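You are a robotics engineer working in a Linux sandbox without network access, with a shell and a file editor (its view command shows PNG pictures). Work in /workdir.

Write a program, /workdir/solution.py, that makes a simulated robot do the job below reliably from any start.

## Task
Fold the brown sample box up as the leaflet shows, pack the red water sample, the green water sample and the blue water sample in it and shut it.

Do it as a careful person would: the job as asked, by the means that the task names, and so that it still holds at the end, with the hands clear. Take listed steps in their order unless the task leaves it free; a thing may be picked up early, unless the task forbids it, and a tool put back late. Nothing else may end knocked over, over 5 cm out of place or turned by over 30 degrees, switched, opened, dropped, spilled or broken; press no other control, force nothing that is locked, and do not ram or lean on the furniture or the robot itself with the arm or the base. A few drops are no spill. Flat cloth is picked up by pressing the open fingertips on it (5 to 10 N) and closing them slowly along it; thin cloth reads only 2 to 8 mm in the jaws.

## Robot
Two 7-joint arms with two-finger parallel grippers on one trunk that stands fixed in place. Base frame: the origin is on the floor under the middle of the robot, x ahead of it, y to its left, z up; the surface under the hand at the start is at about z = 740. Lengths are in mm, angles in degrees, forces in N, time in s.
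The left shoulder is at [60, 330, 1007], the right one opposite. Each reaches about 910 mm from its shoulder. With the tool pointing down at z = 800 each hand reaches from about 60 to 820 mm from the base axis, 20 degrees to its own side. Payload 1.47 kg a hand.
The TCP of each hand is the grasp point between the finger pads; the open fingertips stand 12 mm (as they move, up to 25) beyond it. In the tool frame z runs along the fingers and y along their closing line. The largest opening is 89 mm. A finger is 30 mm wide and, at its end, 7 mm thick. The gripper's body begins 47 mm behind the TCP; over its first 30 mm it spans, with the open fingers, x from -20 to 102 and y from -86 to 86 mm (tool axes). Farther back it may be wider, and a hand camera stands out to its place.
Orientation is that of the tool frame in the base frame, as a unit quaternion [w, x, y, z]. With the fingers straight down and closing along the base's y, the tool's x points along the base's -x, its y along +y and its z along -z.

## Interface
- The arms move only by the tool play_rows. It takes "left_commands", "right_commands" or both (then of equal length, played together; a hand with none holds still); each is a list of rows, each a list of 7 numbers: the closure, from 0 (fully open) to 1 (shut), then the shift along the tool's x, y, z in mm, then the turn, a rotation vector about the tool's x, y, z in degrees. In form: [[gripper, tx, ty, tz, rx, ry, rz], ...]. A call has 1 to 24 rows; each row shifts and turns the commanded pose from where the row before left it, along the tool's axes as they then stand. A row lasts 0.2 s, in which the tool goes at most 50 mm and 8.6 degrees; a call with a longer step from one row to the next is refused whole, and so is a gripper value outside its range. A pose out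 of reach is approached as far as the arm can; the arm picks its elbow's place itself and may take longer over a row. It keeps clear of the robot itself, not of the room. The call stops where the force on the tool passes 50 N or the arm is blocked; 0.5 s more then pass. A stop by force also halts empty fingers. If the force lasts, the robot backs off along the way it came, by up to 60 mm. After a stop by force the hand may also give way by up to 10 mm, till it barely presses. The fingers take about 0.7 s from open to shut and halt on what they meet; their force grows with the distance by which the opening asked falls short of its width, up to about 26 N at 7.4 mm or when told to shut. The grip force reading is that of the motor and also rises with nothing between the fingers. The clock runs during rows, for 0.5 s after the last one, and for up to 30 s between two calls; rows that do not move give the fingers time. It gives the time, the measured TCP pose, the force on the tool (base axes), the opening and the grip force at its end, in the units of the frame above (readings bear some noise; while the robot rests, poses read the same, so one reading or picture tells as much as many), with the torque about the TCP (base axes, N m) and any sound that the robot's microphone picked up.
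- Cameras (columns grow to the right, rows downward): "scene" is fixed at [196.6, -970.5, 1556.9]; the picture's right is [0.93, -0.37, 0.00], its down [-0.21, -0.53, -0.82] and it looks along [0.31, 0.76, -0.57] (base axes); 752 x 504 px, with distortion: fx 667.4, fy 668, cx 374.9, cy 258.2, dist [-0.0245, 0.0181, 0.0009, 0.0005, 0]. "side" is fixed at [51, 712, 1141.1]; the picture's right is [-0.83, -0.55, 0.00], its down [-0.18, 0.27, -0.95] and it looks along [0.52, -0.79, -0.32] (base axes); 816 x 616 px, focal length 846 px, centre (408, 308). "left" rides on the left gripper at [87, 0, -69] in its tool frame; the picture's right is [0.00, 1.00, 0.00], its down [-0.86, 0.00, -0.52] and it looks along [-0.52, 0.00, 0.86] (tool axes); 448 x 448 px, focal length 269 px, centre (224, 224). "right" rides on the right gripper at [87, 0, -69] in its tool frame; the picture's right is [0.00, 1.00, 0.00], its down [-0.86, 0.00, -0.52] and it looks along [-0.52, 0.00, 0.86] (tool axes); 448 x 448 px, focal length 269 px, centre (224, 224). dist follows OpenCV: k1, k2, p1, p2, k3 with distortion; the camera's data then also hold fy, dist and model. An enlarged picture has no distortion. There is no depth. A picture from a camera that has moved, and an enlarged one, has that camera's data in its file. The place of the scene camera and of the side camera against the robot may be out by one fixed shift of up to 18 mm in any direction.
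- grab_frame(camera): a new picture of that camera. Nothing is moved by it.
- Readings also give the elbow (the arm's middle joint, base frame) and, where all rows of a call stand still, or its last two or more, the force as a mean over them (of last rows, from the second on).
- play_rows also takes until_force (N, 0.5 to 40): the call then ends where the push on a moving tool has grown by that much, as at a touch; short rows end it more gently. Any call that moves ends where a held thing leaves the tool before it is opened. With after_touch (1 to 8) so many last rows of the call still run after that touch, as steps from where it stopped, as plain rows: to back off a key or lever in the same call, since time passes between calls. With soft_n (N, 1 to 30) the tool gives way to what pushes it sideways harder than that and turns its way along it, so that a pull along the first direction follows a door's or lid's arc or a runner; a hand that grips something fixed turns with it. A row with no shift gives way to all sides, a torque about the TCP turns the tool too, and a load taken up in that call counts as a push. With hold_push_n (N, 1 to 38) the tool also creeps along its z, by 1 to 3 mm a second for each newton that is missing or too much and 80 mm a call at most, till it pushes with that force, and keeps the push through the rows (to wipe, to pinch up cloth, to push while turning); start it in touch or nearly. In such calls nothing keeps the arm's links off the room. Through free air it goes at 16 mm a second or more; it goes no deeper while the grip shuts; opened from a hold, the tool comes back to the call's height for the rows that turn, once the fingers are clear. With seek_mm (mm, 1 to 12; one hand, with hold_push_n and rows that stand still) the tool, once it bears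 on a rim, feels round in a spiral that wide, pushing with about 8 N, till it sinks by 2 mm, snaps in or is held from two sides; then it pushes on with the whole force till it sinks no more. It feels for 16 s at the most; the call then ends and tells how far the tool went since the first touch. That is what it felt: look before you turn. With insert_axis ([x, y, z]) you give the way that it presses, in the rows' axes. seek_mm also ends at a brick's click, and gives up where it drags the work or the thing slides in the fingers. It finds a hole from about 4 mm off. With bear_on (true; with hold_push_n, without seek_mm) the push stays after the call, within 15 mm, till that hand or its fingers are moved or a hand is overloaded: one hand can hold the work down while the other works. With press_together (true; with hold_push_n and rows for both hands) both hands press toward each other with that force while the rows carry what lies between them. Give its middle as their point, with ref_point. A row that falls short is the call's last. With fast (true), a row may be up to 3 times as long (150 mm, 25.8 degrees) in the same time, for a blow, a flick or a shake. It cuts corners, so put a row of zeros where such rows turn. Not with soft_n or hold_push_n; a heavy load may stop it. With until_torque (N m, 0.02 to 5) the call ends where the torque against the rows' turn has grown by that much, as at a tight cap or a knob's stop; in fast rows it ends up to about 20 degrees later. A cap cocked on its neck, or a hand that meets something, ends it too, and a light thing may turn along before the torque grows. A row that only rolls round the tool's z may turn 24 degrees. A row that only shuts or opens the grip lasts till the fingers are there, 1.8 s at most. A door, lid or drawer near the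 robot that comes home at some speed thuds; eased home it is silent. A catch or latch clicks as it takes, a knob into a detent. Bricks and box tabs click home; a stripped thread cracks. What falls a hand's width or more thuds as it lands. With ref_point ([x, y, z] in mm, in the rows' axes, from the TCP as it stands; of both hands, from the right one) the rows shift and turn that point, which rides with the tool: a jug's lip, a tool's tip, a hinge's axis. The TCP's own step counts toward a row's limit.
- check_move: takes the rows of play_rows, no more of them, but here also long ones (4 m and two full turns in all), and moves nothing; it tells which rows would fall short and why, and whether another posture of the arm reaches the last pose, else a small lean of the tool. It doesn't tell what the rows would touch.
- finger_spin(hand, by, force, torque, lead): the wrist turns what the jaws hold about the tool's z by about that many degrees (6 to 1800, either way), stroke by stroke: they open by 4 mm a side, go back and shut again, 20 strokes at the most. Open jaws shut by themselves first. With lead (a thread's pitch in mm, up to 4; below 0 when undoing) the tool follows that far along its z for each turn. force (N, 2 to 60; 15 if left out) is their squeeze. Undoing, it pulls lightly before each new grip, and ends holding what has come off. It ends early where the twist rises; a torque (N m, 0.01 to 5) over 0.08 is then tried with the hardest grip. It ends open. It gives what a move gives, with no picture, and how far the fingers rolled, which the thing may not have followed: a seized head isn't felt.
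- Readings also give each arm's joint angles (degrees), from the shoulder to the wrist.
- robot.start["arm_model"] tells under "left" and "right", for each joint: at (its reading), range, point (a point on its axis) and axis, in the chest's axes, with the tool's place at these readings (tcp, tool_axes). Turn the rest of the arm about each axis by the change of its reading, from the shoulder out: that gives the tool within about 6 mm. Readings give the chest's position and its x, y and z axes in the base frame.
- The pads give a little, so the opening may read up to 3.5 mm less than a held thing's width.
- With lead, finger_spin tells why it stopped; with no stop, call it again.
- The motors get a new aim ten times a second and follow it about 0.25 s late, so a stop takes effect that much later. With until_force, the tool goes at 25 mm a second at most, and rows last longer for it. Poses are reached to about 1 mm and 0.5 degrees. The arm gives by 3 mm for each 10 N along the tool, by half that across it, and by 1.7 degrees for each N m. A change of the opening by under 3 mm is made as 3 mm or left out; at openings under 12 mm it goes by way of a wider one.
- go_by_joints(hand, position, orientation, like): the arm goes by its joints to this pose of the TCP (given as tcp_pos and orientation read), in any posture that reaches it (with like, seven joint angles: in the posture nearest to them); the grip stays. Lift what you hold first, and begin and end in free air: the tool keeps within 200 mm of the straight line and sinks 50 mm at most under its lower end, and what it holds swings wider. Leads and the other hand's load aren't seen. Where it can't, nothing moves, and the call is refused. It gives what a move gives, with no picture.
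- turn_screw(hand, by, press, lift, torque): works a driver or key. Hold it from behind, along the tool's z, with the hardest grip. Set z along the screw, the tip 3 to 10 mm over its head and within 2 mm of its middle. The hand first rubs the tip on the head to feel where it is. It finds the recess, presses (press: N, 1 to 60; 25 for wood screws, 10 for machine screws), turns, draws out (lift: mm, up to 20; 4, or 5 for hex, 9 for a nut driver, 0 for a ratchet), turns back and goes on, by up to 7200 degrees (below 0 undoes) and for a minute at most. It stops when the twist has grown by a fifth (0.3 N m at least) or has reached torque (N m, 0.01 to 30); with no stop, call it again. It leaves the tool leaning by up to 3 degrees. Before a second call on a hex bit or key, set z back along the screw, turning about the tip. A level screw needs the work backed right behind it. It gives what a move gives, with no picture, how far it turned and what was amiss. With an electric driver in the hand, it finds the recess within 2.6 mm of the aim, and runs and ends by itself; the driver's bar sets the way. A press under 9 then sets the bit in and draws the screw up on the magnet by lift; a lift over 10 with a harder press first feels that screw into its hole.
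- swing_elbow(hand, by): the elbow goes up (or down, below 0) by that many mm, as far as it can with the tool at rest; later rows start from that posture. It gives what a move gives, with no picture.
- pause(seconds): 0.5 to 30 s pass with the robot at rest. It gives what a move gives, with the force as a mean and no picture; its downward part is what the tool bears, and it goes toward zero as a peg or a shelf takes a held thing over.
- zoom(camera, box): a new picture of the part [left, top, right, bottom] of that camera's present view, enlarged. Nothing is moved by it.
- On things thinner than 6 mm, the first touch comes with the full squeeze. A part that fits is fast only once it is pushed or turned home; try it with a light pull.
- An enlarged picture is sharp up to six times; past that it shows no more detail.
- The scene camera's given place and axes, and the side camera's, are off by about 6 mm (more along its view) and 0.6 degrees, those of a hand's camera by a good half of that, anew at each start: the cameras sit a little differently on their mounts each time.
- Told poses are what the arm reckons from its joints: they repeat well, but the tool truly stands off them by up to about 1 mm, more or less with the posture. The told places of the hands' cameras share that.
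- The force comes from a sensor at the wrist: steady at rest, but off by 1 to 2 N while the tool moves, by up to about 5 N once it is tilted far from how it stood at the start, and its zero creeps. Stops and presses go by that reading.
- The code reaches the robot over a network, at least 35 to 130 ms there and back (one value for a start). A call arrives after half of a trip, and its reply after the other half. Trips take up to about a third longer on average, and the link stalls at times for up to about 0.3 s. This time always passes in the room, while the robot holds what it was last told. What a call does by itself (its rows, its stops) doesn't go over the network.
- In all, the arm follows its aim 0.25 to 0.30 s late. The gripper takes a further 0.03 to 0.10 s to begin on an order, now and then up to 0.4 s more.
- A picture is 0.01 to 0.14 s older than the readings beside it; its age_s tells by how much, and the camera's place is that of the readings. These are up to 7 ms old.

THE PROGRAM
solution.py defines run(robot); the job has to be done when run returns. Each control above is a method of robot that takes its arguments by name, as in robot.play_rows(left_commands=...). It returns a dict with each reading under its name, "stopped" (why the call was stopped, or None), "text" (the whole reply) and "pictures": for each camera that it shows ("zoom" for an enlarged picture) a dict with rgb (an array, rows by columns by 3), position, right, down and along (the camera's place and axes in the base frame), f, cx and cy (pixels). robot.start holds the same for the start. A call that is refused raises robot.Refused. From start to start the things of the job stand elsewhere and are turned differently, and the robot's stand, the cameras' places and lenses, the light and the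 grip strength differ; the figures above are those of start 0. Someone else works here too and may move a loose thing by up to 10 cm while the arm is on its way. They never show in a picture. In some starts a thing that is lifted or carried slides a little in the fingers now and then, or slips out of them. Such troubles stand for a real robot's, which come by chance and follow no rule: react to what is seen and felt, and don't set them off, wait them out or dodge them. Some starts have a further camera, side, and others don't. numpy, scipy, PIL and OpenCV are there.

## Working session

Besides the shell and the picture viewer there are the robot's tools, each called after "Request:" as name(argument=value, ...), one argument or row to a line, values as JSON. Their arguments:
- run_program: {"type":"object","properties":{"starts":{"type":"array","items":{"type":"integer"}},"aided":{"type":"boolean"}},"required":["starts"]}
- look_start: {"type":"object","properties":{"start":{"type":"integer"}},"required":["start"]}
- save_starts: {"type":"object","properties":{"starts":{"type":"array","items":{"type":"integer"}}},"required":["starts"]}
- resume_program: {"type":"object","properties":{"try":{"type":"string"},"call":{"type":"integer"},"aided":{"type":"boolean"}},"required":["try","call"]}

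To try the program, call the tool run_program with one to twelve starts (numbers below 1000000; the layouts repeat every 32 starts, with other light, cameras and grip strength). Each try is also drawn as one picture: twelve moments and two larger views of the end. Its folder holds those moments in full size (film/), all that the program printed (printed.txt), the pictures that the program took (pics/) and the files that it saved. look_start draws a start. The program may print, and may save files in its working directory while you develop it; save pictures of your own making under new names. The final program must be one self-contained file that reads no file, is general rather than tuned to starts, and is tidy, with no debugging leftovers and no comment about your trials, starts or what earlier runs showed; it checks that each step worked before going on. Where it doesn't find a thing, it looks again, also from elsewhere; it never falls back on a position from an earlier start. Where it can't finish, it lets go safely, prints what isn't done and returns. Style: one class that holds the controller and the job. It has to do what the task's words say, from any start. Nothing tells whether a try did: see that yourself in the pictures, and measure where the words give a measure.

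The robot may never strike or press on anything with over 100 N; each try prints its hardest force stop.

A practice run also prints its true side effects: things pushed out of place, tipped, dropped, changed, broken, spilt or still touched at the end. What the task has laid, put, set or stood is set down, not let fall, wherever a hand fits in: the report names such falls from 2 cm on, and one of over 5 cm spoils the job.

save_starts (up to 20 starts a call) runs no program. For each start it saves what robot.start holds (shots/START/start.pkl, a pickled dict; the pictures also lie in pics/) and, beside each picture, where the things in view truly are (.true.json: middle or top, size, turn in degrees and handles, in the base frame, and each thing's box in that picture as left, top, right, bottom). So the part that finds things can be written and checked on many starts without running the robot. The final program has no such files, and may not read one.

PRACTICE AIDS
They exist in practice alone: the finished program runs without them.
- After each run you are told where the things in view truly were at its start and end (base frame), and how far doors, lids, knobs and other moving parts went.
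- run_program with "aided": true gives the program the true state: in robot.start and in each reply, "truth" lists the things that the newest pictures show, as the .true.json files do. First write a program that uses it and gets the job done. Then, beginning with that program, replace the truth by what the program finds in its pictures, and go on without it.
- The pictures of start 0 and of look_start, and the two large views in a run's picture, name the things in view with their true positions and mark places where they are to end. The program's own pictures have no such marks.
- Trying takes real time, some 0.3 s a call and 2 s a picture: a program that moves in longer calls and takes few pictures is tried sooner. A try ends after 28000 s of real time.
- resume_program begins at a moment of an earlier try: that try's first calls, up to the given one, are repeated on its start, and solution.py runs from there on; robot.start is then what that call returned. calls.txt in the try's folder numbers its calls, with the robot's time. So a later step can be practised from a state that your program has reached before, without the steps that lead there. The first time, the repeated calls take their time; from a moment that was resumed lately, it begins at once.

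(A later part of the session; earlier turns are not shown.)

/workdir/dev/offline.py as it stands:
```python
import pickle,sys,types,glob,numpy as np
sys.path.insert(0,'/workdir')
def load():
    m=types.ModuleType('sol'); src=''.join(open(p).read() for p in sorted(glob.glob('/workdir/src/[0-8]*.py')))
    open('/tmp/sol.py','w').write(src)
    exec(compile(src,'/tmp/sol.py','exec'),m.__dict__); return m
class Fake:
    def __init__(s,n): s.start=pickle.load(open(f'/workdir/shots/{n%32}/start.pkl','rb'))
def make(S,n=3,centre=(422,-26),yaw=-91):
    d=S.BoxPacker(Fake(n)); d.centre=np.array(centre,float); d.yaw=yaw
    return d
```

```bash
cd /workdir && cat src/25_see.py
```

```text
    # ---- Seeing, with the cameras on the hands. ----

    def view(self, hand, picture=None):
        """A picture, prepared for measuring; `clear` marks where the robot itself is not in the way."""
        picture = picture or self.robot.grab_frame(camera=hand)["pictures"][hand]
        logs = np.log(cv2.GaussianBlur(picture["rgb"].astype(np.float32), (0, 0), 0.7) + 10)
        view = SimpleNamespace(hand=hand, logs=logs, light=logs.mean(2), warmth=logs[..., 0] - logs[..., 2],
                               position=vec(*picture["position"]), f=picture["f"], middle=vec(picture["cx"], picture["cy"]) - 0.5,
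                               axes=np.column_stack([picture[axis] for axis in ("right", "down", "along")]))
        view.clear = np.zeros_like(view.light)
        view.clear[3:-35, 3:-3] = 1
        for side in HANDS:
            balls = self.arm_balls(self.pose(side), None if side == hand else self.forward(side, self.joints(side)[None])[2][0])
            for pixel, depth, radius in zip(self.project(view, balls[:, :3]), (balls[:, :3] - view.position) @ view.axes[:, 2], balls[:, 3]):
                if depth > 1.6 * radius + 20:
                    cv2.circle(view.clear, tuple(int(v) for v in pixel), int(view.f * (radius + 6) / (depth - 0.3 * radius)), 0, -1)
        return view

    def project(self, view, points):
        mount = self.mounts[view.hand]
        local = ((points - view.position) @ view.axes - mount[:3]) @ turn(mount[3:])
        return view.middle + view.f * local[..., :2] / np.maximum(local[..., 2:], 1.0)

    def from_above(self, view, image, height=0.0):
        """The image laid out on the level plane `height` over the table, cell by cell of the map."""
        return pick(image, self.project(view, np.dstack([MAP, np.full(MAP.shape[:2], self.table + height)])))

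    def shape_in(self, view, angles=None):
        """The part of the picture that the box covers."""
        rotations, shifts = self.frames(angles)
        mask = np.zeros(view.light.shape, np.uint8)
        for rotation, shift, (_, _, _, outline) in zip(rotations, shifts, PANELS.values()):
            for z in (-1.0, 1.0):
                corners = self.project(view, np.array([(x, y, z) for x, y in outline]) @ rotation.T + shift)
                cv2.fillPoly(mask, [np.clip(corners * 16, -1e6, 1e6).astype(np.int32)], 1, shift=4)
        return mask.astype(np.float32)

    def contour(self, view):
        """The box's outline against its surroundings: panel numbers, flat points, pixels and outward directions."""
        faces = RIM_POINT + np.multiply.outer((-CARD / 2, CARD / 2), UP)[:, None]
        low, high, ahead = self.project(view, self.placed(RIM_PANEL, np.array([*faces, faces[0] + RIM_WAY])))
        across = (ahead - low)[:, ::-1] * (1, -1)
        across /= np.linalg.norm(across, axis=1, keepdims=True) + 1e-9
        mask, found = self.shape_in(view), []
        for outward in (across, -across):
            upper = (np.sum((high - low) * outward, 1) > 0)[:, None]
            pixels = np.where(upper, high, low)
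            good = (pick(mask, pixels + 2 * outward) + pick(mask, pixels + 5 * outward) < 0.2) & (pick(mask, pixels - 2 * outward) > 0.5)
            good &= pick(view.clear, pixels + 4 * outward) * pick(view.clear, pixels - 4 * outward) > 0.9
            found.append((RIM_PANEL[good], np.where(upper, faces[1], faces[0])[good], pixels[good], outward[good]))
        return [np.concatenate(parts) for parts in zip(*found)]

    @staticmethod
    def edge_near(view, pixels, outward, reach):
        """How far out from each pixel the card ends, and how plainly."""
        offsets = np.arange(-reach - 1.5, reach + 1.6, 0.5)
        lines = pixels[:, None] + offsets[None, :, None] * outward[:, None]
        aside = outward[:, None, ::-1] * (1, -1)
        warmth, light = (sum(pick(image, lines + k * aside) for k in (-1, 0, 1)) / 3 for image in (view.warmth, view.light))
        steps = warmth[:, :-4] - warmth[:, 4:] + 0.12 * np.tanh(np.abs(light[:, :-4] - light[:, 4:]) / 0.4)
        best, rows = 1 + np.argmax(steps[:, 1:-1], 1), np.arange(len(pixels))
        before, peak, after = (steps[rows, best + k] for k in (-1, 0, 1))
        fine = np.clip(0.5 * (after - before) / np.maximum(2 * peak - before - after, 1e-6), -1, 1)
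        return offsets[best + 2] + 0.5 * fine, peak

    def fit_box(self, views, calibrate=False):
        """Moves the model of the box onto its outline in the views; returns the share of the outline that is confirmed.

        Bent creases that nothing locks may give a little. To `calibrate` is to fit the cameras' mounts too."""
        def adopt(values):
            self.centre, self.yaw, self.angles = values[:2], values[2], {**self.angles, **dict(zip(loose, values[3:]))}
            if calibrate:
                self.mounts = dict(zip(HANDS, values[-12:].reshape(2, 6)))

        def misfit(values):
            adopt(values)
            errors = [weights * np.sum((self.project(view, self.placed(panels, points)) - targets) * outward, 1)
                      for view, panels, points, targets, outward, weights in matches]
            return np.concatenate(errors + [(values - first) / spread])

        loose = [name for name, angle in self.angles.items() if abs(angle) > 5 and ("wall top" in self.todo or name not in LOCKED)]
        first, spread = vec(*self.centre, self.yaw, *map(self.angles.get, loose)), vec(10, 10, 3, *[2] * len(loose))
        if calibrate:
            first = np.concatenate([first, *self.mounts.values()])
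            spread = np.concatenate([spread, *[(2, 2, 2, 0.25, 0.25, 0.25)] * 2])
        fits = []
        for reaches in ((9, 5, 3), (3, 3)):
            values = first
            for reach in reaches:
                adopt(values)
                matches = []
                for view in views:
                    panels, points, pixels, outward = self.contour(view)
                    offsets, strength = self.edge_near(view, pixels, outward, reach)
                    matches.append((view, panels, points, pixels + offsets[:, None] * outward, outward, np.clip(strength / 0.2, 0, 1)))
                values = optimize.least_squares(misfit, values, loss="soft_l1" if reach > 5 else "cauchy", f_scale=0.7,
                                                x_scale=spread, max_nfev=8).x
            adopt(values)
            fits.append((self.agreement(views), values))
        share, values = max(fits, key=lambda fit: fit[0])
        adopt(values)
        return share

    def agreement(self, views):
        """The share of the expected outline that the views show, in the direction in which it is least."""
        hits, total = np.zeros(2), np.full(2, 6.0)
        for view in views:
            panels, points, pixels, outward = self.contour(view)
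            offsets, strength = self.edge_near(view, pixels, outward, 5)
            spots = self.placed(panels, points)
            for k, way in enumerate((self.way(1, 0), self.way(0, 1))):
                shift = self.project(view, spots + way) - pixels
                share = np.sum(shift * outward, 1) ** 2 / (np.sum(shift ** 2, 1) + 1e-9)
                hits[k] += share @ ((np.abs(offsets) < 2) & (strength > 0.05))
                total[k] += share.sum()
        return float((hits / total).min())

    @staticmethod
    def edge_maps(view):
        """For twelve directions, how much the picture speaks for (up to 0.6) or against (-0.4) an edge that runs so."""
        slopes, maps = np.array([slope_of(view.light), slope_of(view.warmth)]), []
        for angle in range(0, 180, 15):
            along, across = (np.linalg.norm(slopes @ np.float32(level(angle + a)[:2]), axis=0) for a in (0, 90))
            kernel = np.exp(-np.sum(((np.indices((9, 9)).T - 4) @ turn(angle * UP)[:2, :2] / (3.0, 0.5)) ** 2, 2))
            strength = np.maximum(cv2.filter2D(across - 1.3 * along, -1, kernel / kernel.sum()), 0)
            strength = cv2.GaussianBlur(cv2.dilate(strength / (strength + 0.02), np.ones((3, 3))), (0, 0), 0.8)
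            maps.append(strength - 0.4)
        return np.array(maps)

    def rim_match(self, views, angles):
        """How well the edges that the box would show with these angles match those in the views: in sum, and per pixel."""
        rotations, shifts = self.frames(angles)
        bends = vec(180, *({**self.angles, **angles}.get(name, 0.0) for name in NAMES[1:]))
        edge = bends[RIM_CREASE] > 35
        panels = RIM_PANEL[edge]
        points, ahead = (np.einsum("nij,nj->ni", rotations[panels], flat[edge]) + shifts[panels] for flat in (RIM_POINT, RIM_POINT + 6 * RIM_WAY))
        total, length = 0.0, 200.0
        for view in views:
            eyes = np.einsum("kji,kj->ki", rotations, view.position - shifts)[:, None]
            ends = (points - shifts[:, None]) @ rotations
            behind = (eyes[..., 2] * ends[..., 2] < 0) & (np.abs(ends[..., 2]) > CARD / 2)
            hits = ends + (eyes - ends) * np.where(behind, ends[..., 2] / (ends[..., 2] - eyes[..., 2] + 1e-9), 0)[..., None]
            cells = np.clip(hits[..., :2] + 300.5, 0, 599).astype(int)
            seen = ~np.any(behind & (CHART[cells[..., 1], cells[..., 0]] == np.arange(len(NAMES))[:, None]), 0)
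            pixels = self.project(view, points[seen])
            ways = self.project(view, ahead[seen]) - pixels
            lengths = np.linalg.norm(ways, axis=1)
            cover = np.exp(-distance.cdist(pixels, pixels, "sqeuclidean") / 14.0) @ lengths / 6.6
            columns, rows = np.clip(pixels + 0.5, 0, vec(*view.light.shape[::-1]) - 1).astype(int).T
            directions = np.round(np.degrees(np.arctan2(ways[:, 1], ways[:, 0])) / 15).astype(int) % 12
            weights = view.clear[rows, columns] * lengths / np.maximum(cover, 1.0)
            total, length = total + view.edges[directions, rows, columns] @ weights, length + weights.sum()
        return total, total / length

    def measure(self, views, creases, *sweeps):
        """Bends a chain of creases, singly and in opposed pairs, by each sweep of angles in turn to match the views best."""
        least = vec(*(-45 if name in EARS else 0 for name in creases))
        first = angles = vec(*(self.angles.get(name, 0.0) for name in creases))
        singles = np.eye(len(creases))
        for sweep, way in itertools.product(sweeps, [*singles, *(singles[:-1] - singles[1:])]):
            trials = [angles] + [trial for trial in angles + np.outer(sweep, way) if np.all((least <= trial) & (trial < 112))]
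            angles = max(trials, key=lambda trial: self.rim_match(views, dict(zip(creases, trial)))[0] - 0.4 * np.minimum(np.abs(trial - first), 25).sum())
        self.angles = {**self.angles, **dict(zip(creases, angles))}

    def locate_box(self, views, guesses, turns):
        """Finds the box, from where it was or else anywhere, and the angles of the creases for which there are guesses.
        Tells whether the views agree with the result."""
        for view in views:
            view.edges = self.edge_maps(view)
        start, fits = (self.centre, self.yaw, self.angles), []
        for anywhere in (False, True):
            for guess in guesses:
                self.centre, self.yaw, self.angles = *start[:2], {**start[2], **guess}
                if anywhere:
                    self.search_box(views, turns)
                self.fit_box(views)
                self.measure(views, list(guess), range(-120, 121, 5), range(-10, 11, 2))
                for name in (*EARS, "left side", "right side") if set(EARS) & set(self.todo) else ():
                    self.measure(views, [name], range(-30, 31, 3))
                self.fit_box(views)
                total, match = self.rim_match(views, {})
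                surprise = sum(min(abs(self.angles[name] - angle), 25) for name, angle in guess.items())
                fits.append((total - 2.5 * surprise, match, self.centre, self.yaw, self.angles))
            _, match, self.centre, self.yaw, self.angles = max(fits, key=lambda fit: fit[0])
            if match > (0.2 if anywhere else 0.28):
                return True
        self.centre, self.yaw, self.angles = start
        return False

    def search_box(self, views, turns):
        """Tries the box's outline at every place of the map, turned by each of `turns`, and adopts the best."""
        slopes = []
        for view in views:
            slope = slope_of(cv2.GaussianBlur(self.from_above(view, view.warmth), (0, 0), 0.8))
            slope *= (cv2.erode(self.from_above(view, view.clear), np.ones((5, 5))) > 0.9)[..., None]
            slopes.append(cv2.GaussianBlur(slope / (np.linalg.norm(slope, axis=2, keepdims=True) + 0.02), (0, 0), 1.0))
        best, half = (-np.inf,), 85
        for self.yaw in self.yaw + np.asarray(turns):
            score = 0
            for view, slope in zip(views, slopes):
                rays = self.placed(RIM_PANEL, RIM_POINT) - view.position
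                spots = view.position[:2] + rays[:, :2] * (self.table - view.position[2]) / rays[:, 2:] - self.centre
                shape = np.zeros((2 * half + 1,) * 2, np.float32)
                for number in range(len(PANELS)):
                    cv2.fillPoly(shape, [((spots[RIM_PANEL == number] / CELL + half) * 16).astype(np.int32)], 1, shift=4)
                rim = slope_of(cv2.morphologyEx(shape, cv2.MORPH_CLOSE, np.ones((3, 3))))
                score = score + sum(cv2.filter2D(slope[..., k], -1, rim[..., k], borderType=cv2.BORDER_CONSTANT) for k in (0, 1))
            cell = np.unravel_index(np.argmax(score), score.shape)
            best = max(best, (score[cell], *MAP[cell], wrap(self.yaw)))
        self.centre, self.yaw = vec(*best[1:3]), best[3]

    def sample_match(self, view, tint, centres, angle, floor, spread):
        """For a sample at each of the centres, the share of its outline across which its colour fades, within `spread` mm."""
        points = SAMPLE_POINTS @ turn(angle * UP).T + vec(*centres.mean(0), self.table + floor)
        corners = self.project(view, points)
        hull = cv2.convexHull(corners.astype(np.float32), returnPoints=False)[:, 0]
        hull = np.append(hull, hull[0])
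        edges = np.diff(corners[hull], axis=0)
        lengths = np.linalg.norm(edges, axis=1) + 1e-6
        marks = np.interp(np.linspace(0, lengths.sum(), 40, endpoint=False), [0, *np.cumsum(lengths)], range(len(hull)))
        edge, part = marks.astype(int), (marks % 1)[:, None]
        rim = (1 - part) * points[hull[edge]] + part * points[hull[edge + 1]]
        outward = (edges / lengths[:, None])[edge, ::-1] * (1, -1) * (1 + spread * view.f / np.linalg.norm(points[0] - view.position))
        pixels = self.project(view, rim + np.pad(centres - centres.mean(0), ((0, 0), (0, 1)))[:, None])
        steps = (pick(tint, pixels - outward) - pick(tint, pixels + outward)) * (pick(view.clear, pixels + outward) > 0.9)
        return np.mean(steps / (np.abs(steps) + 0.15), 1)

    def fit_sample(self, tinted, centre, angles, floor, reach):
        """(Match, centre, heading) of the best fitting sample within `reach` of the centre, in pairs of a view and its tint."""
        shifts = np.linspace(-reach, reach, 17)
        centres = centre + np.array(list(itertools.product(shifts, shifts)))
        matches = np.array([[self.sample_match(view, tint, centres, angle, floor, reach / 10) for angle in angles] for view, tint in tinted])
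        match = np.sort(matches, 0)[len(tinted) // 2:].mean(0)
        row, column = np.unravel_index(np.argmax(match), match.shape)
        return match.max(), centres[column], wrap(angles[row])

    def sight_sample(self, views, colour, floor=0.0):
        """(Centre, heading of the cap) of a sample that lies `floor` over the table, or None if the views don't show it."""
        tinted, guesses = [], []
        for view in views:
            red, green, blue = view.logs.transpose(2, 0, 1)
            tint = {"red": np.minimum(red - green - 0.6, red - green - 1.5 * (green - blue) - 0.2),
                    "green": np.minimum(green - red - 0.2, green - blue - 0.1),
                    "blue": np.minimum(blue - red - 0.4, blue - green - 0.2)}[colour]
            size = 2 + int(7 * view.f / (view.position[2] - self.table))
            tinted.append((view, cv2.morphologyEx(np.minimum(tint, 0.2), cv2.MORPH_CLOSE, np.ones((size | 1,) * 2))))
            labels, _ = ndimage.label(cv2.morphologyEx(np.uint8(tinted[-1][1] * view.clear > 0), cv2.MORPH_OPEN, np.ones((3, 3))))
            sizes = np.bincount(labels.ravel())[1:]
            for label in 1 + np.argsort(-sizes)[:min(3, np.sum(sizes > 25))]:
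                ray = view.axes @ vec(*(np.argwhere(labels == label).mean(0)[::-1] - view.middle), view.f)
                spot = view.position + ray * (self.table + floor + 20 - view.position[2]) / ray[2]
                if unit(ray)[2] < -0.4 and self.on_table(spot) > -80:
                    guesses.append(self.fit_sample(tinted[-1:], spot[:2], np.arange(0, 360, 15), floor, 36.0))
        fits = [self.fit_sample(tinted, centre, angle + np.add.outer((0, 180), np.arange(-12, 13, 2)).ravel(), floor, 8.0)
                for _, centre, angle in sorted(guesses, key=lambda guess: -guess[0])[:3]]
        match, centre, angle = max(fits, key=lambda fit: fit[0], default=(0.0, None, None))
        return (centre, angle) if match > 0.3 else None

    def edge_cells(self, view):
        """The cells of the map where the view shows an edge beside box and samples, its slope, and whether it is brown on white."""
        clear = cv2.erode(self.from_above(view, view.clear * (1 - self.shape_in(view))), np.ones((5, 5))) > 0.9
        for centre, _ in self.samples.values():
            clear &= np.linalg.norm(MAP - centre, axis=2) > 55
        light, warmth = (slope_of(self.from_above(view, cv2.GaussianBlur(image, (0, 0), 0.8))) for image in (view.light, view.warmth))
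        slope = light + warmth * np.sign(np.sum(light * warmth, 2, keepdims=True))
        edge = clear & (np.linalg.norm(slope, axis=2) > 0.04)
        drawn = (np.linalg.norm(warmth, axis=2) > 0.05) & (np.sum(light * warmth, 2) < -0.004)
        return MAP[edge], slope[edge], drawn[edge]

    def on_table(self, points):
        """How far the points lie within the table's edges."""
        points = np.asarray(points)[..., :2]
        return np.min([limit - points @ normal for normal, limit in self.borders] + [np.full(points.shape[:-1], 999.0)], 0)

    def on_top(self, spots):
        return np.column_stack([spots, np.full(len(spots), self.table)])

    def off_leaflet(self, points):
        """How far the points lie before the leaflet, which leans back from its foot."""
        if self.leaflet is None:
            return np.full(len(points), 999.0)
        normal, foot = self.leaflet
        heights = points[:, 2] - self.table
        return np.maximum((foot - points[:, :2] @ normal) * cos(25) + heights * sin(25), heights - 280)

    @staticmethod
    def line_votes(spots, slopes, angles):
        """How much edge lies along each straight line, by the heading of its normal and its distance in cells."""
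        votes = []
        for angle in angles:
            weights = np.abs(slopes @ level(angle)[:2]) - 3 * np.abs(slopes @ level(angle + 90)[:2])
            cells = np.clip(spots @ level(angle)[:2] / CELL + 0.5, 0, 160).astype(int)
            votes.append(np.bincount(cells, np.clip(weights / 0.06, 0, 1) * (cells > 15), 161)[:160])
        votes = ndimage.uniform_filter1d(np.array(votes), 3) * CELL
        return votes - ndimage.uniform_filter1d(votes, 15)

    def find_table(self, edges):
        """Finds the table's edges beside the box and before it: long straight lines, beyond the samples, on which the views agree."""
        self.borders, angles = [], np.arange(70, 291)
        least = [max([0.0] + [(centre - self.centre) @ level(angle)[:2] for centre, _ in self.samples.values()]) + 14 for angle in angles]
        while len(self.borders) < 5:
            votes = np.array([self.line_votes(spots[inside] - self.centre, slopes[inside], angles)
                              for spots, slopes, _ in edges for inside in [self.on_table(spots) > 14]])
            support = (votes.sum(0) - votes.max(0)) * np.less.outer(least, CELL * np.arange(votes.shape[2]))
            index, far = np.unravel_index(np.argmax(support), support.shape)
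            if support.max() < 260:
                return
            normal = level(angles[index])[:2]
            self.borders.append((normal, far * CELL + normal @ self.centre))

    def find_leaflet(self, edges):
        """Finds the largest patch of drawings on the table, and the line along its foot."""
        def cells(spots):
            return tuple(np.round((spots - MAP[0, 0]) / CELL).astype(int).T[::-1])

        marks = np.concatenate([spots[drawn & (self.on_table(spots) > 20)] for spots, _, drawn in edges])
        density = np.zeros(MAP.shape[:2])
        np.add.at(density, cells(marks), 1)
        labels, _ = ndimage.label(ndimage.gaussian_filter(density, 5) > 0.06)
        sizes = np.bincount(labels[cells(marks)], minlength=2)[1:]
        self.leaflet = None
        if sizes.max() > 100:
            patch = labels == 1 + np.argmax(sizes)
            marks = marks[patch[cells(marks)]]
            angles = heading(marks.mean(0) - self.centre) + np.arange(-50, 51)
            patch = ndimage.binary_dilation(patch, iterations=5)
            sharpness = sum(np.sum(self.line_votes(spots[near] - self.centre, slopes[near], angles) ** 2, 1)
                            for spots, slopes, _ in edges for near in [patch[cells(spots)] & (self.on_table(spots) > 20)])
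            normal = level(angles[np.argmax(sharpness)])[:2]
            self.leaflet = normal, np.percentile(marks @ normal, 2) - 15
```

```bash
cd /workdir && cat detail.sh brief.sh; grep -n "back wall" runs/061_start55/log.txt | head -20; cat dev/devsub.py
```

```text
#!/bin/bash
# detail.sh RUN from to
sed -n "/####.*$2/,/####.*$3/p" runs/$1/log.txt | grep -v -E "elbows|agreement" | sed -E 's/^\[([0-9]+) [0-9]+s\]/\1/; s/\[ +/[/g; s/  +/ /g' | awk '/peek/{sub(/.*peek/,""); printf " |%s",$0; next}{printf "\n%s",substr($0,1,115)}'; echo
#!/bin/bash
# brief.sh RUN [from] [to]: key lines
sed -n "/####.*${2:-.}/,/####.*${3:-zzz}/p" runs/$1/log.txt | grep "##" | grep -v -E "## (hover.*[0-9]  true|peek|grip|carried)" | sed -E 's/ at \[[^]]*\] [-0-9.]+//; s/err \[[^]]*\] [-0-9.]+//; s/^\[([0-9]+) [0-9]+s\] #+ */\1 /; s/fold the //; s/array//g; s/  +/ /g; s/stopped in row/row/' | cut -c1-${W:-110} | tr '\n' ';'; echo
548:[402 708s] ####  fold the back wall
610:            "back wall": self.raise_lid, "lid": self.shut_lid}[name]()
617:[422 753s] ## END ['back wall', 'lid']


import pickle, time, traceback
np.set_printoptions(precision=1, suppress=True, linewidth=200)
SHORT = {'left side':'Ls','right side':'Rs','left front ear':'Lf','right front ear':'Rf','left back ear':'Lb','right back ear':'Rb','front wall':'A','wall top':'B','inner wall':'C','back wall':'D','lid':'L','left wing':'Lw','right wing':'Rw','flap':'F'}
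PIV = {'right side':(81.5,0),'left side':(-81.5,0),'front wall':(0,-66.5),'back wall':(0,66.5)}
STATE = ("table", "borders", "leaflet", "mounts", "centre", "yaw", "angles", "samples", "packed", "todo", "model", "chest", "girth")


class Proxy:
    def __init__(self, robot, dev):
        self._r, self._d = robot, dev
        self.start, self.Refused = robot.start, robot.Refused

    def __getattr__(self, name):
        f = getattr(self._r, name)
        def call(**k):
            r = f(**k)
            self._d.calls += 1
            self._d.note(r)
            return r
        return call


class Dev(BoxPacker):
    guided = False

    def __init__(self, robot, resume=None):
        self.calls, self.th, self.fresh, self.shots, self.states, self.tag, self.quiet = 0, {}, set(), [], {}, "", False
        self.file = open("log.txt", "w")
        proxy = Proxy(robot, self)
        self.note(robot.start)
        if resume:
            self.calls, state = resume
            proxy.start = {**proxy.pause(seconds=0.5), "arm_model": state["model"]}
        super().__init__(proxy)
        if resume:
            self.__dict__.update(state)
            for h in HANDS:
                w = self.aim[h][2]
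                self.aim[h] = self.aim[h][:2] + (0.0 if w < 2 else FULL_OPEN if w > 87 else w,)

    def log(self, *a):
        print(f"[{self.calls} {self.reading['time_s']:.0f}s]", *a, file=self.file, flush=True)

    def note(self, r):
        t = r.get("truth")
        if t:
            t = t.get("things", []) if isinstance(t, dict) else t
            names = [x["name"].replace("brown sample box", "").replace("lid wing", "wing").replace("lid flap", "flap").replace(" water sample", "").strip() or "box" for x in t]
            self.th.update(zip(names, t))
            self.fresh |= set(names)

    def true_place(self):
        if "box" not in self.fresh:
            return None
        A, B = [(0, 0)], [self.th["box"]["centre"][:2]]
        for k, p in PIV.items():
            if k in self.fresh:
                A.append(p); B.append(self.th[k]["pivot"][:2])
        a, b = np.array(A) @ [1, 1j], np.array(B) @ [1, 1j]
        r = np.exp(1j * np.radians(self.th["box"]["yaw"]))
        if len(A) > 3:
            r = np.sum((b - b.mean()) * np.conj(a - a.mean())); r /= abs(r)
        c = b.mean() - r * a.mean()
        return vec(c.real, c.imag), float(np.degrees(np.angle(r)))

    def true_angles(self):
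        return {k: self.th[k]["now"] for k in SHORT if k in self.th}

    def state(self):
        return pickle.loads(pickle.dumps({k: getattr(self, k) for k in STATE}))

    def save(self):
        self.states[self.calls] = self.state()
        pickle.dump((self.shots, self.states), open("dev.pkl", "wb"))

    def view(self, hand, picture=None):
        if hand == "left" or self.calls != getattr(self, "last_view", -1):
            self.fresh = set()
        v = super().view(hand, picture)
        self.last_view = self.calls
        st = self.state(); st.pop("model")
        self.shots.append(dict(call=self.calls, hand=hand, tag=self.tag, state=st, fresh=set(self.fresh), truth=dict(self.th), place=self.true_place(),
                               reading={k: x for k, x in self.reading.items() if k not in ("pictures", "text", "truth", "arm_model")}))
        return v

    def compare(self, what, loose=()):
        place = self.true_place()
        text = f"{what} at {self.centre} {self.yaw:.1f} " + " ".join(f"{SHORT[k]}={self.angles[k]:.0f}" for k in loose)
        if place:
            e, a = self.centre - place[0], wrap(self.yaw - place[1])
            bad = np.linalg.norm(e) > 4 or abs(a) > 1.6
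            text += f" err {e} {a:.1f} {'VISION-OFF' if bad else ''} true " + " ".join(f"{SHORT[k]}={x:.0f}" for k, x in self.true_angles().items() if abs(x) > 1.5)
            if self.guided:
                if bad:
                    self.centre, self.yaw = place
                if what.startswith("check"):
                    self.angles.update(self.true_angles())
        self.log("##", text)

    def survey(self):
        self.tag = "survey"
        super().survey()
        self.compare("survey")
        self.log("## table", round(self.table, 1), [(round(heading(n)), round(l)) for n, l in self.borders], "leaflet", self.leaflet and (round(heading(self.leaflet[0])), round(self.leaflet[1])), self.samples)

    def fit_box(self, *a, **k):
        c, y = self.centre, self.yaw
        r = super().fit_box(*a, **k)
        if self.tag.startswith("hover"):
            self.log("## agreement", round(r, 2), round(np.linalg.norm(self.centre - c), 1), round(self.yaw - y, 1))
        return r

    def hover(self, goals, hands):
        self.tag = "hover " + self.todo[0]
        super().hover(goals, hands)
        self.compare("hover")

    def check_box(self, guesses=({},), *a, **k):
        loose = list(guesses[0])
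        self.tag = "check " + ",".join(loose)
        n = len(self.shots)
        super().check_box(guesses, *a, **k)
        self.compare(f"check{(len(self.shots) - n) // 2} {self.found:.2f} {self.unseen or ''}", loose)

    def locate_box(self, views, *a):
        r = super().locate_box(views, *a)
        self.found = self.rim_match(views, {})[1]
        if not r:
            self.log("## LOST", round(self.found, 2))
        return r

    def plan_flight(self, *a):
        r = super().plan_flight(*a)
        if r[0].min() < 10:
            self.log("## TIGHT", r[0][0].round(), r[0].min().round(), r[0][-1].round(), int((r[0] < 10).sum()), len(r[0]))
        return r

    def untwist(self, hands):
        before = [self.joints(h) for h in HANDS]
        r = super().untwist(hands)
        if r:
            self.log("## UNTWIST", *before, *[self.joints(h) for h in HANDS])
        return r

    def extra_views(self):
        pass

    def insist(self, what, attempt, done):
        self.save()
        self.log("#### ", what)
        def tried():
            try:
                attempt()
            except (Trouble, self.robot.Refused) as e:
                self.log("## TROUBLE", e)
                raise
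        super().insist(what, tried, done)

    def choose_pair(self, step):
        c = super().choose_pair(step)
        self.last_choice = c
        return c

    def bear_down(self, hand, force):
        c = self.last_choice
        self.log("## pair", round(c.margin), c.worker, c.index, c.holder, c.hold)
        super().bear_down(hand, force)

    def drag(self, path, *a):
        self.log("## square" if a else "## drag", path[0], "->", path[-1], self.in_the_way(path))
        super().drag(path, *a)

    def carry(self, colour, places, *a):
        self.tag = "carry " + colour
        self.log("## carry", colour, self.samples[colour], "->", places[0][:2])
        r = super().carry(colour, places, *a)
        self.log("## carried", r, self.samples[colour])
        return r

    def choose_carry(self, *a):
        r = super().choose_carry(*a)
        self.log("## grip", r and r[:3])
        return r

    def st(self, hand, tag=""):
        p, R = self.pose(hand), np.array([self.way(1, 0), self.way(0, 1), UP])
        tip = p[0] + p[1][:, 2] * tip_reach(p[2])
        self.log(tag, hand[0], "tip", R @ (tip - self.at(0, 0)), "e", R @ (p[0] - self.aim[hand][0]), "F", R @ self.force(hand), "w", round(p[2], 1), round(self.aim[hand][2], 1), "g", self.reading[hand + "_gripper_force"])

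    def play(self, tracks, **o):
        stop = super().play(tracks, **o)
        for hand in tracks:
            self.st(hand, f"{len(tracks[hand]):2d}")
        for l in self.reading["text"].split("\n"):
            if "short" in l:
                self.log("## SHORT", l[:200])
        if stop and "as much as was asked" not in stop:
            self.log("## STOP", stop[:120])
        for l in self.reading["text"].split("\n"):
            if l.startswith("heard"):
                self.log("## SOUND", l)
        return stop

    def wait(self, seconds):
        super().wait(seconds)
        if self.watch and self.todo and self.todo[0] in self.watched:
            self.st(self.last_choice.worker, "wait")
            self.peek(self.last_choice.worker)

    def peek(self, hand, tag=""):
        self.robot.grab_frame(camera=self.peek_with or hand)
        self.log("## peek", tag, " ".join(f"{SHORT[k]}={x:.0f}" for k, x in self.true_angles().items() if abs(x) > 1.5 and SHORT[k] in self.watch))

    watch, chunk, peek_with = (), 99, None

    def stroke(self, hand, track):
        if not (self.watch and self.todo and self.todo[0] in self.watched):
            return super().stroke(hand, track)
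        for k in range(0, len(track), self.chunk):
            super().stroke(hand, track[k:k + self.chunk])
            if np.abs(self.force(hand)).max() > 1.5:
                self.peek(hand)

    def raise_elbows(self):
        before = [vec(*self.reading[h + "_elbow"]) for h in HANDS]
        super().raise_elbows()
        self.log("elbows", *[(b.round(), (self.reading[h + "_elbow"] - b).round(), round(np.linalg.norm(self.inverse(h, [self.pose(h)])[1][0, 3] - self.reading[h + "_elbow"]))) for h, b in zip(HANDS, before)])

    def run(self):
        try:
            super().run()
        except Exception:
            self.log("## CRASH", traceback.format_exc())
            print("CRASH")
        self.save()
        self.log("## END", self.todo)
```

```bash
cd /workdir && awk '/\[39[0-9] /,/Traceback/' runs/061_start55/log.txt | cut -c1-330 | head -90
```

```text
[390 689s] ## UNTWIST [ -6.2 -46.8  -6.9 145.8  -5.2  81.   79.7] [-26.7  11.4  70.4 138.  -17.1  39.4 -93.3] [ -6.2 -46.8  -6.9 145.8  -5.2  81.   79.7] [ -15.6  -46.4   -0.5  146.    -0.4   80.6 -139.8]
[391 692s] 13 r tip [43.9  5.6 62.7] e [-1.   1.6  0.5] F [-0.9  0.3  0.3] w 28.2 20.0 g 18.0
[391 692s] elbows (array([-118.,  317., 1245.]), array([0., 0., 0.]), 36) (array([ 124., -292., 1295.]), array([0., 0., 0.]), 17)
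[392 693s]  1 r tip [45.8  4.  62.3] e [0.7 0.  0.1] F [-0.9  0.2 -0.2] w 28.2 20.0 g 17.9
[393 695s]  4 r tip [45.7  3.3 22.4] e [ 0.6 -0.7 -1.2] F [-1.   0.1  0.1] w 28.2 20.0 g 18.0
[394 697s]  8 r tip [45.6  4.3 11.7] e [0. 0. 0.] F [-1.   0.3  1. ] w 28.2 20.0 g 17.8
[395 698s]  1 r tip [45.5  4.4 12.2] e [-0.1  0.1  0.3] F [-1.   0.2  0.6] w 35.2 35.0 g 0.1
[396 699s]  2 r tip [46.1  3.9 70.2] e [ 0.5 -0.5  0.1] F [-1.2 -0.3  0.5] w 35.2 35.0 g 0.0
[396 699s] ## carried True (array([361.9, -38.5]), np.float64(-30.285950484499494))
[397 703s] 15 l tip [-135.6  -47.3  302.3] e [ 1.2  0.  -0.4] F [-0.3  0.2 -0.5] w 88.3 88.9 g 0.1
[397 703s] 15 r tip [191.8 143.6 303.7] e [ 0.6 -0.8  0.8] F [-0.8  0.4  0.6] w 88.9 88.9 g 0.0
[398 705s] ## UNTWIST [  1.9 -17.6  22.5 119.    6.8  77.7 111.8] [-39.5 -33.8  41.4 124.2  22.   82.8  84.2] [  1.9 -17.6  22.5 119.    6.8  77.7 111.8] [-16.5 -46.7   0.2 146.1   0.1  80.4  73.8]
[399 707s]  4 l tip [-135.4  -47.4  302.3] e [ 1.4 -0.1 -0.4] F [ 0.   0.1 -0.1] w 88.3 88.9 g 0.2
[399 707s]  4 r tip [192.7 143.9 302.8] e [ 1.4 -0.5 -0.1] F [-1.   0.2  0.5] w 88.9 88.9 g 0.0
[399 707s] elbows (array([  17.,  311., 1301.]), array([0., 0., 0.]), 37) (array([ -15., -296., 1293.]), array([0., 0., 0.]), 52)
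[400 708s]  1 l tip [-135.4  -47.4  302.3] e [ 1.4 -0.1 -0.4] F [-0.2  0.1 -0.1] w 88.3 88.9 g 0.0
[400 708s]  1 r tip [190.3 143.9 302.9] e [-1.  -0.4  0. ] F [-1.  -0.1  0.3] w 88.9 88.9 g 0.0
[400 708s] elbows (array([  17.,  311., 1301.]), array([0., 0., 0.]), 37) (array([ -12., -297., 1294.]), array([0., 0., 0.]), 51)
[402 708s] ## check1 0.40  at [381.2   1.8] -120.2  err [-0.   0.8] -0.3  true Ls=91 Rs=91 Lf=90 Rf=90 Lb=88 Rb=88 A=90 B=78 C=101 Lw=94 Rw=95 F=56
[402 708s] ####  fold the back wall
[403 716s] 22 l tip [ 1.3 -3.7 93.3] e [ 1.3 -1.3  0.2] F [ 0.2 -0.3  1.2] w 0.0 0.0 g 19.0
[403 716s] 22 r tip [-77.  188.   74.2] e [-1.4 -1.9 -0.3] F [-1.  -0.   0.1] w 35.8 36.0 g 0.1
[404 717s]  2 l tip [  2.   -3.3 181.5] e [ 0.7  0.4 -1.1] F [ 0.6 -0.6  1.3] w 0.0 0.0 g 17.9
[405 722s] ## UNTWIST [-46.1 -58.8  89.5 161.7 -40.5 -45.8 -94.2] [   0.    54.2   37.    67.8   -8.1   78.9 -119.8] [-17.1 -46.6   0.7 146.2   0.4  80.4 132.8] [   0.    54.2   37.    67.8   -8.1   78.9 -119.8]
[406 725s]  7 l tip [-0.9 -1.1 94.1] e [-0.7  1.3  1. ] F [ 0.6 -0.6  1.7] w 0.0 0.0 g 18.4
[406 725s]  7 r tip [-76.2 189.   74.2] e [-0.6 -0.9 -0.3] F [-1.   0.3  0.1] w 35.8 36.0 g 0.1
[407 726s]  2 l tip [ -0.5  -2.3 182.4] e [ 0.3 -1.3 -0.1] F [ 0.5 -0.1  1.2] w 0.0 0.0 g 18.4
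[408 729s] ## UNTWIST [ 48.3  12.5  17.4 161.1  41.6 -46.7 170.3] [  -0.1   54.2   37.    67.8   -8.1   79.  -120. ] [-15.9 -46.8  -0.5 146.2  -0.2  80.6 133.8] [  -0.1   54.3   36.9   67.7   -8.1   79.1 -120. ]
[409 731s]  7 l tip [-0.2 -2.1 90.6] e [-0.1  0.4 -2.4] F [ 0.2 -0.6  0.9] w 0.0 0.0 g 19.0
[409 731s]  7 r tip [-75.6 190.5  74.4] e [ 0.   0.6 -0.1] F [-0.7  0.5  0.5] w 35.8 36.0 g 0.1
[410 732s]  3 l tip [ -0.2  -2.8 183.6] e [-0.2 -0.9  1.5] F [ 0.5 -0.1  0.8] w 0.0 0.0 g 18.1
[411 735s] ## UNTWIST [ 52.9  12.7  12.6 161.3  40.5 -46.  171.7] [  -0.2   54.2   36.9   67.8   -8.1   79.1 -120. ] [-16.1 -46.9  -0.2 146.3  -0.1  80.4 133.6] [  -0.1   54.2   36.9   67.7   -8.1   79.1 -120. ]
[411 735s] ## TROUBLE a hand does not get to its place
[412 736s]  1 l tip [-302.6 -270.8  254.5] e [ 0.   0.1 -0.2] F [ 0.2 -0.2 -0.1] w 14.1 14.0 g 0.1
[413 740s] 17 l tip [-157.7  -19.1  301.7] e [ 0.6 -0.1 -1.2] F [ 0.  -0.2 -0.3] w 88.9 88.9 g 0.1
[413 740s] 17 r tip [169.  170.4 303.5] e [-1.  -1.9  0.6] F [-1.2  0.2  0.4] w 88.9 88.9 g 0.0
[413 740s] elbows (array([  51.,  314., 1304.]), array([0., 0., 0.]), 18) (array([  24., -315., 1302.]), array([0., 0., 0.]), 24)
[414 742s]  1 l tip [-157.7  -19.2  301.7] e [ 0.7 -0.1 -1.2] F [-0.1 -0.2 -0.4] w 88.9 88.9 g 0.0
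[414 742s]  1 r tip [170.1 172.4 303. ] e [0.2 0.1 0.1] F [-0.9 -0.1  0.5] w 88.9 88.9 g 0.0
[414 742s] elbows (array([  51.,  314., 1304.]), array([0., 0., 0.]), 18) (array([  26., -315., 1302.]), array([0., 0., 0.]), 23)
[417 747s] 16 l tip [-188.8  -24.4  302. ] e [-0.2 -0.5 -0.9] F [ 0.2 -0.3 -0.4] w 88.9 88.9 g 0.0
[417 747s] 16 r tip [208.  208.5 302.5] e [-0.7  0.5 -0.4] F [-0.6  0.   0.1] w 88.9 88.9 g 0.0
[417 747s] elbows (array([  58.,  332., 1305.]), array([0., 0., 0.]), 1) (array([  35., -357., 1302.]), array([0., 0., 0.]), 24)
[420 753s] 11 l tip [-160.3   56.1  302.1] e [ 0.9  0.3 -0.8] F [ 0.2 -0.1 -0.2] w 88.9 88.9 g 0.1
[420 753s] 11 r tip [115.2 216.9 302.9] e [-0.4  0.4  0. ] F [-0.5  0.1  0.3] w 88.9 88.9 g 0.1
[420 753s] elbows (array([ 128.,  300., 1295.]), array([0., 0., 0.]), 3) (array([  98., -319., 1302.]), array([0., 0., 0.]), 0)
[422 753s] ## check3 0.41  at [381.    1.6] -120.0 D=0 L=0 err [-0.1  0.4] -0.0  true Ls=91 Rs=91 Lf=90 Rf=90 Lb=88 Rb=88 A=90 B=78 C=101 Lw=94 Rw=95 F=56
[422 753s] ## CRASH Traceback (most recent call last):
```

```bash
cd /workdir && cat dev/shots.py; cat dev/dry.py
```

```text
"""Rebuild views of a dev run offline."""
import sys,pickle,json,os,glob; sys.path.insert(0,'/workdir/dev'); sys.path.insert(0,'/workdir')
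import offline, numpy as np, cv2
from scipy.spatial.transform import Rotation
def load(run):
    shots,states=pickle.load(open(f'/workdir/runs/{run}/dev.pkl','rb'))
    files={h:[(p,np.array(json.load(open(p[:-4]+'.json'))['position'])) for p in sorted(glob.glob(f'/workdir/runs/{run}/pics/*_{h}.png'),key=lambda p:int(os.path.basename(p).split('_')[0]))] for h in ('left','right')}
    at={'left':0,'right':0}
    for s in shots:
        h=s['hand']; w,x,y,z=s['reading'][h+'_orientation']; cam=np.array(s['reading'][h+'_tcp_pos'])+Rotation.from_quat([x,y,z,w]).apply([87,0,-69])
        s['run']=run; s['path']=None
        for k in range(at[h],len(files[h])):
            if np.linalg.norm(files[h][k][1]-cam)<3: s['path']=files[h][k][0]; at[h]=k+1; break
    return [s for s in shots if s['path']],states
def picture(sh):
    p=sh['path']; j=json.load(open(p[:-4]+'.json')); j['rgb']=cv2.imread(p)[...,::-1].copy(); return j
def restore(S,sh,d=None):
    if d is None: d=offline.make(S,int(sh['run'].split('start')[1]))
    st=pickle.loads(pickle.dumps(sh['state'])); d.__dict__.update(st); d.reading=sh['reading']; return d
def view(d,sh):
    d.reading=sh['reading']; p=picture(sh); v=d.view(sh['hand'],p); v.rgb=p['rgb']; return v
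def sheet(ims,cols,out='/tmp/m.png'):
    h=max(i.shape[0] for i in ims); w=max(i.shape[1] for i in ims); rows=-(-len(ims)//cols)
    M=np.zeros((rows*h,cols*w,3),np.uint8)
    for k,i in enumerate(ims): M[k//cols*h:k//cols*h+i.shape[0],k%cols*w:k%cols*w+i.shape[1]]=i
    cv2.imwrite(out,M)
"""runs the job against a kinematic fake, to catch plain errors"""
import sys,time,pickle; sys.path.insert(0,'/workdir/dev')
import offline, numpy as np
from scipy.spatial.transform import Rotation as R
S=offline.load(); SC=pickle.load(open('/workdir/dev/scenes.pkl','rb'))
class Robot(offline.Fake):
    class Refused(Exception): pass
    def init(s,d): s.d=d; s.p={h:list(d.pose(h)) for h in S.HANDS}; s.t=0; s.f={h:0 for h in S.HANDS}; s.n=0; s.worst=99
    def reply(s,stop=None):
        r={'stopped':stop,'text':'heard: click','time_s':s.t}; s.n+=1
        for h,(p,a,w) in s.p.items():
            j,pp,m=s.d.inverse(h,[(p,a,w)]); s.worst=min(s.worst,m[0])
            if m[0]<0: print('   out of reach',h,p.round(),m.round(),s.d.todo[:1])
            r.update({h+'_tcp_pos':p,h+'_orientation':np.roll(R.from_matrix(a).as_quat(),1),h+'_grip_width':w+5*(15<w<22 or 66<w<68),h+'_ft_force':[0,0,s.f[h]],h+'_joint angles':j[0],h+'_gripper_force':0,h+'_elbow':pp[0,3]})
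        return r
    def swing_elbow(s,**k): return s.reply()
    def pause(s,seconds): s.t+=seconds; return s.reply()
    def play_rows(s,fast=False,until_force=None,hold_push_n=0,**k):
        for h in S.HANDS:
            rows=k.get(h+'_commands')
            if rows:
                assert len(rows)<=24; s.f[h]=hold_push_n; n=len(rows)
                for g,*r in rows:
                    assert np.linalg.norm(r[:3])<=50*(1+2*fast) and np.linalg.norm(r[3:])<=8.6*(1+2*fast),r
                    p,a,_=s.p[h]; s.p[h]=[p+a@r[:3],a@S.turn(r[3:]),(1-g)*S.FULL_OPEN]
        s.t+=0.5+0.2*n
        return s.reply('stopped in row 1' if until_force and n<7 else None)
class Dry(S.BoxPacker):
    def survey(s): s.look(1,(500,-30))
    def view(s,h): return None
    def is_packed(s,c): return s.in_slot(c)
    def fit_box(s,*a,**k): return 1
    def note_samples(s,*a): return []
    def check_box(s,*a,**k): s.look(0)
    def is_folded(s,n): s.check_box(); s.angles={**s.angles,**S.FOLDS[n][0],**(S.LOCKED if n=='wall top' else {})}; return True
    def sight_sample(s,v,c,*a): return s.samples[c]
    def catch_edge(s,h,lane,*a,**k): return lane
    def carry(s,c,pl,*a):
        r=super().carry(c,pl,*a); out.append(f"{'park' if a else 'pack'}{c[0]}{'' if r else 'FAIL'}"+(str(s.samples[c][0].round()) if a else '')); return r
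    def drag(s,p,*a): super().drag(p,*a); out.append("sq" if a else f"DRAG@{13-len(s.todo)+2}{p[-1].round()}")
    def bear_down(s,h,f): super().bear_down(h,f)
    def fold(s,n): super().fold(n); M.append(round(s.ease(0)))
for n in map(int,sys.argv[1:]):
    r=Robot(n); d=Dry(r); r.init(d); d.__dict__.update(SC[n]); t=time.time(); out=[]; M=[]; d.run(); print(n,' '.join(out).replace('. ',',').replace('.]',']').replace('[ ','[').replace('  ',''),'minM',min(M,default=0),'cpu',round(time.time()-t),flush=True)
```

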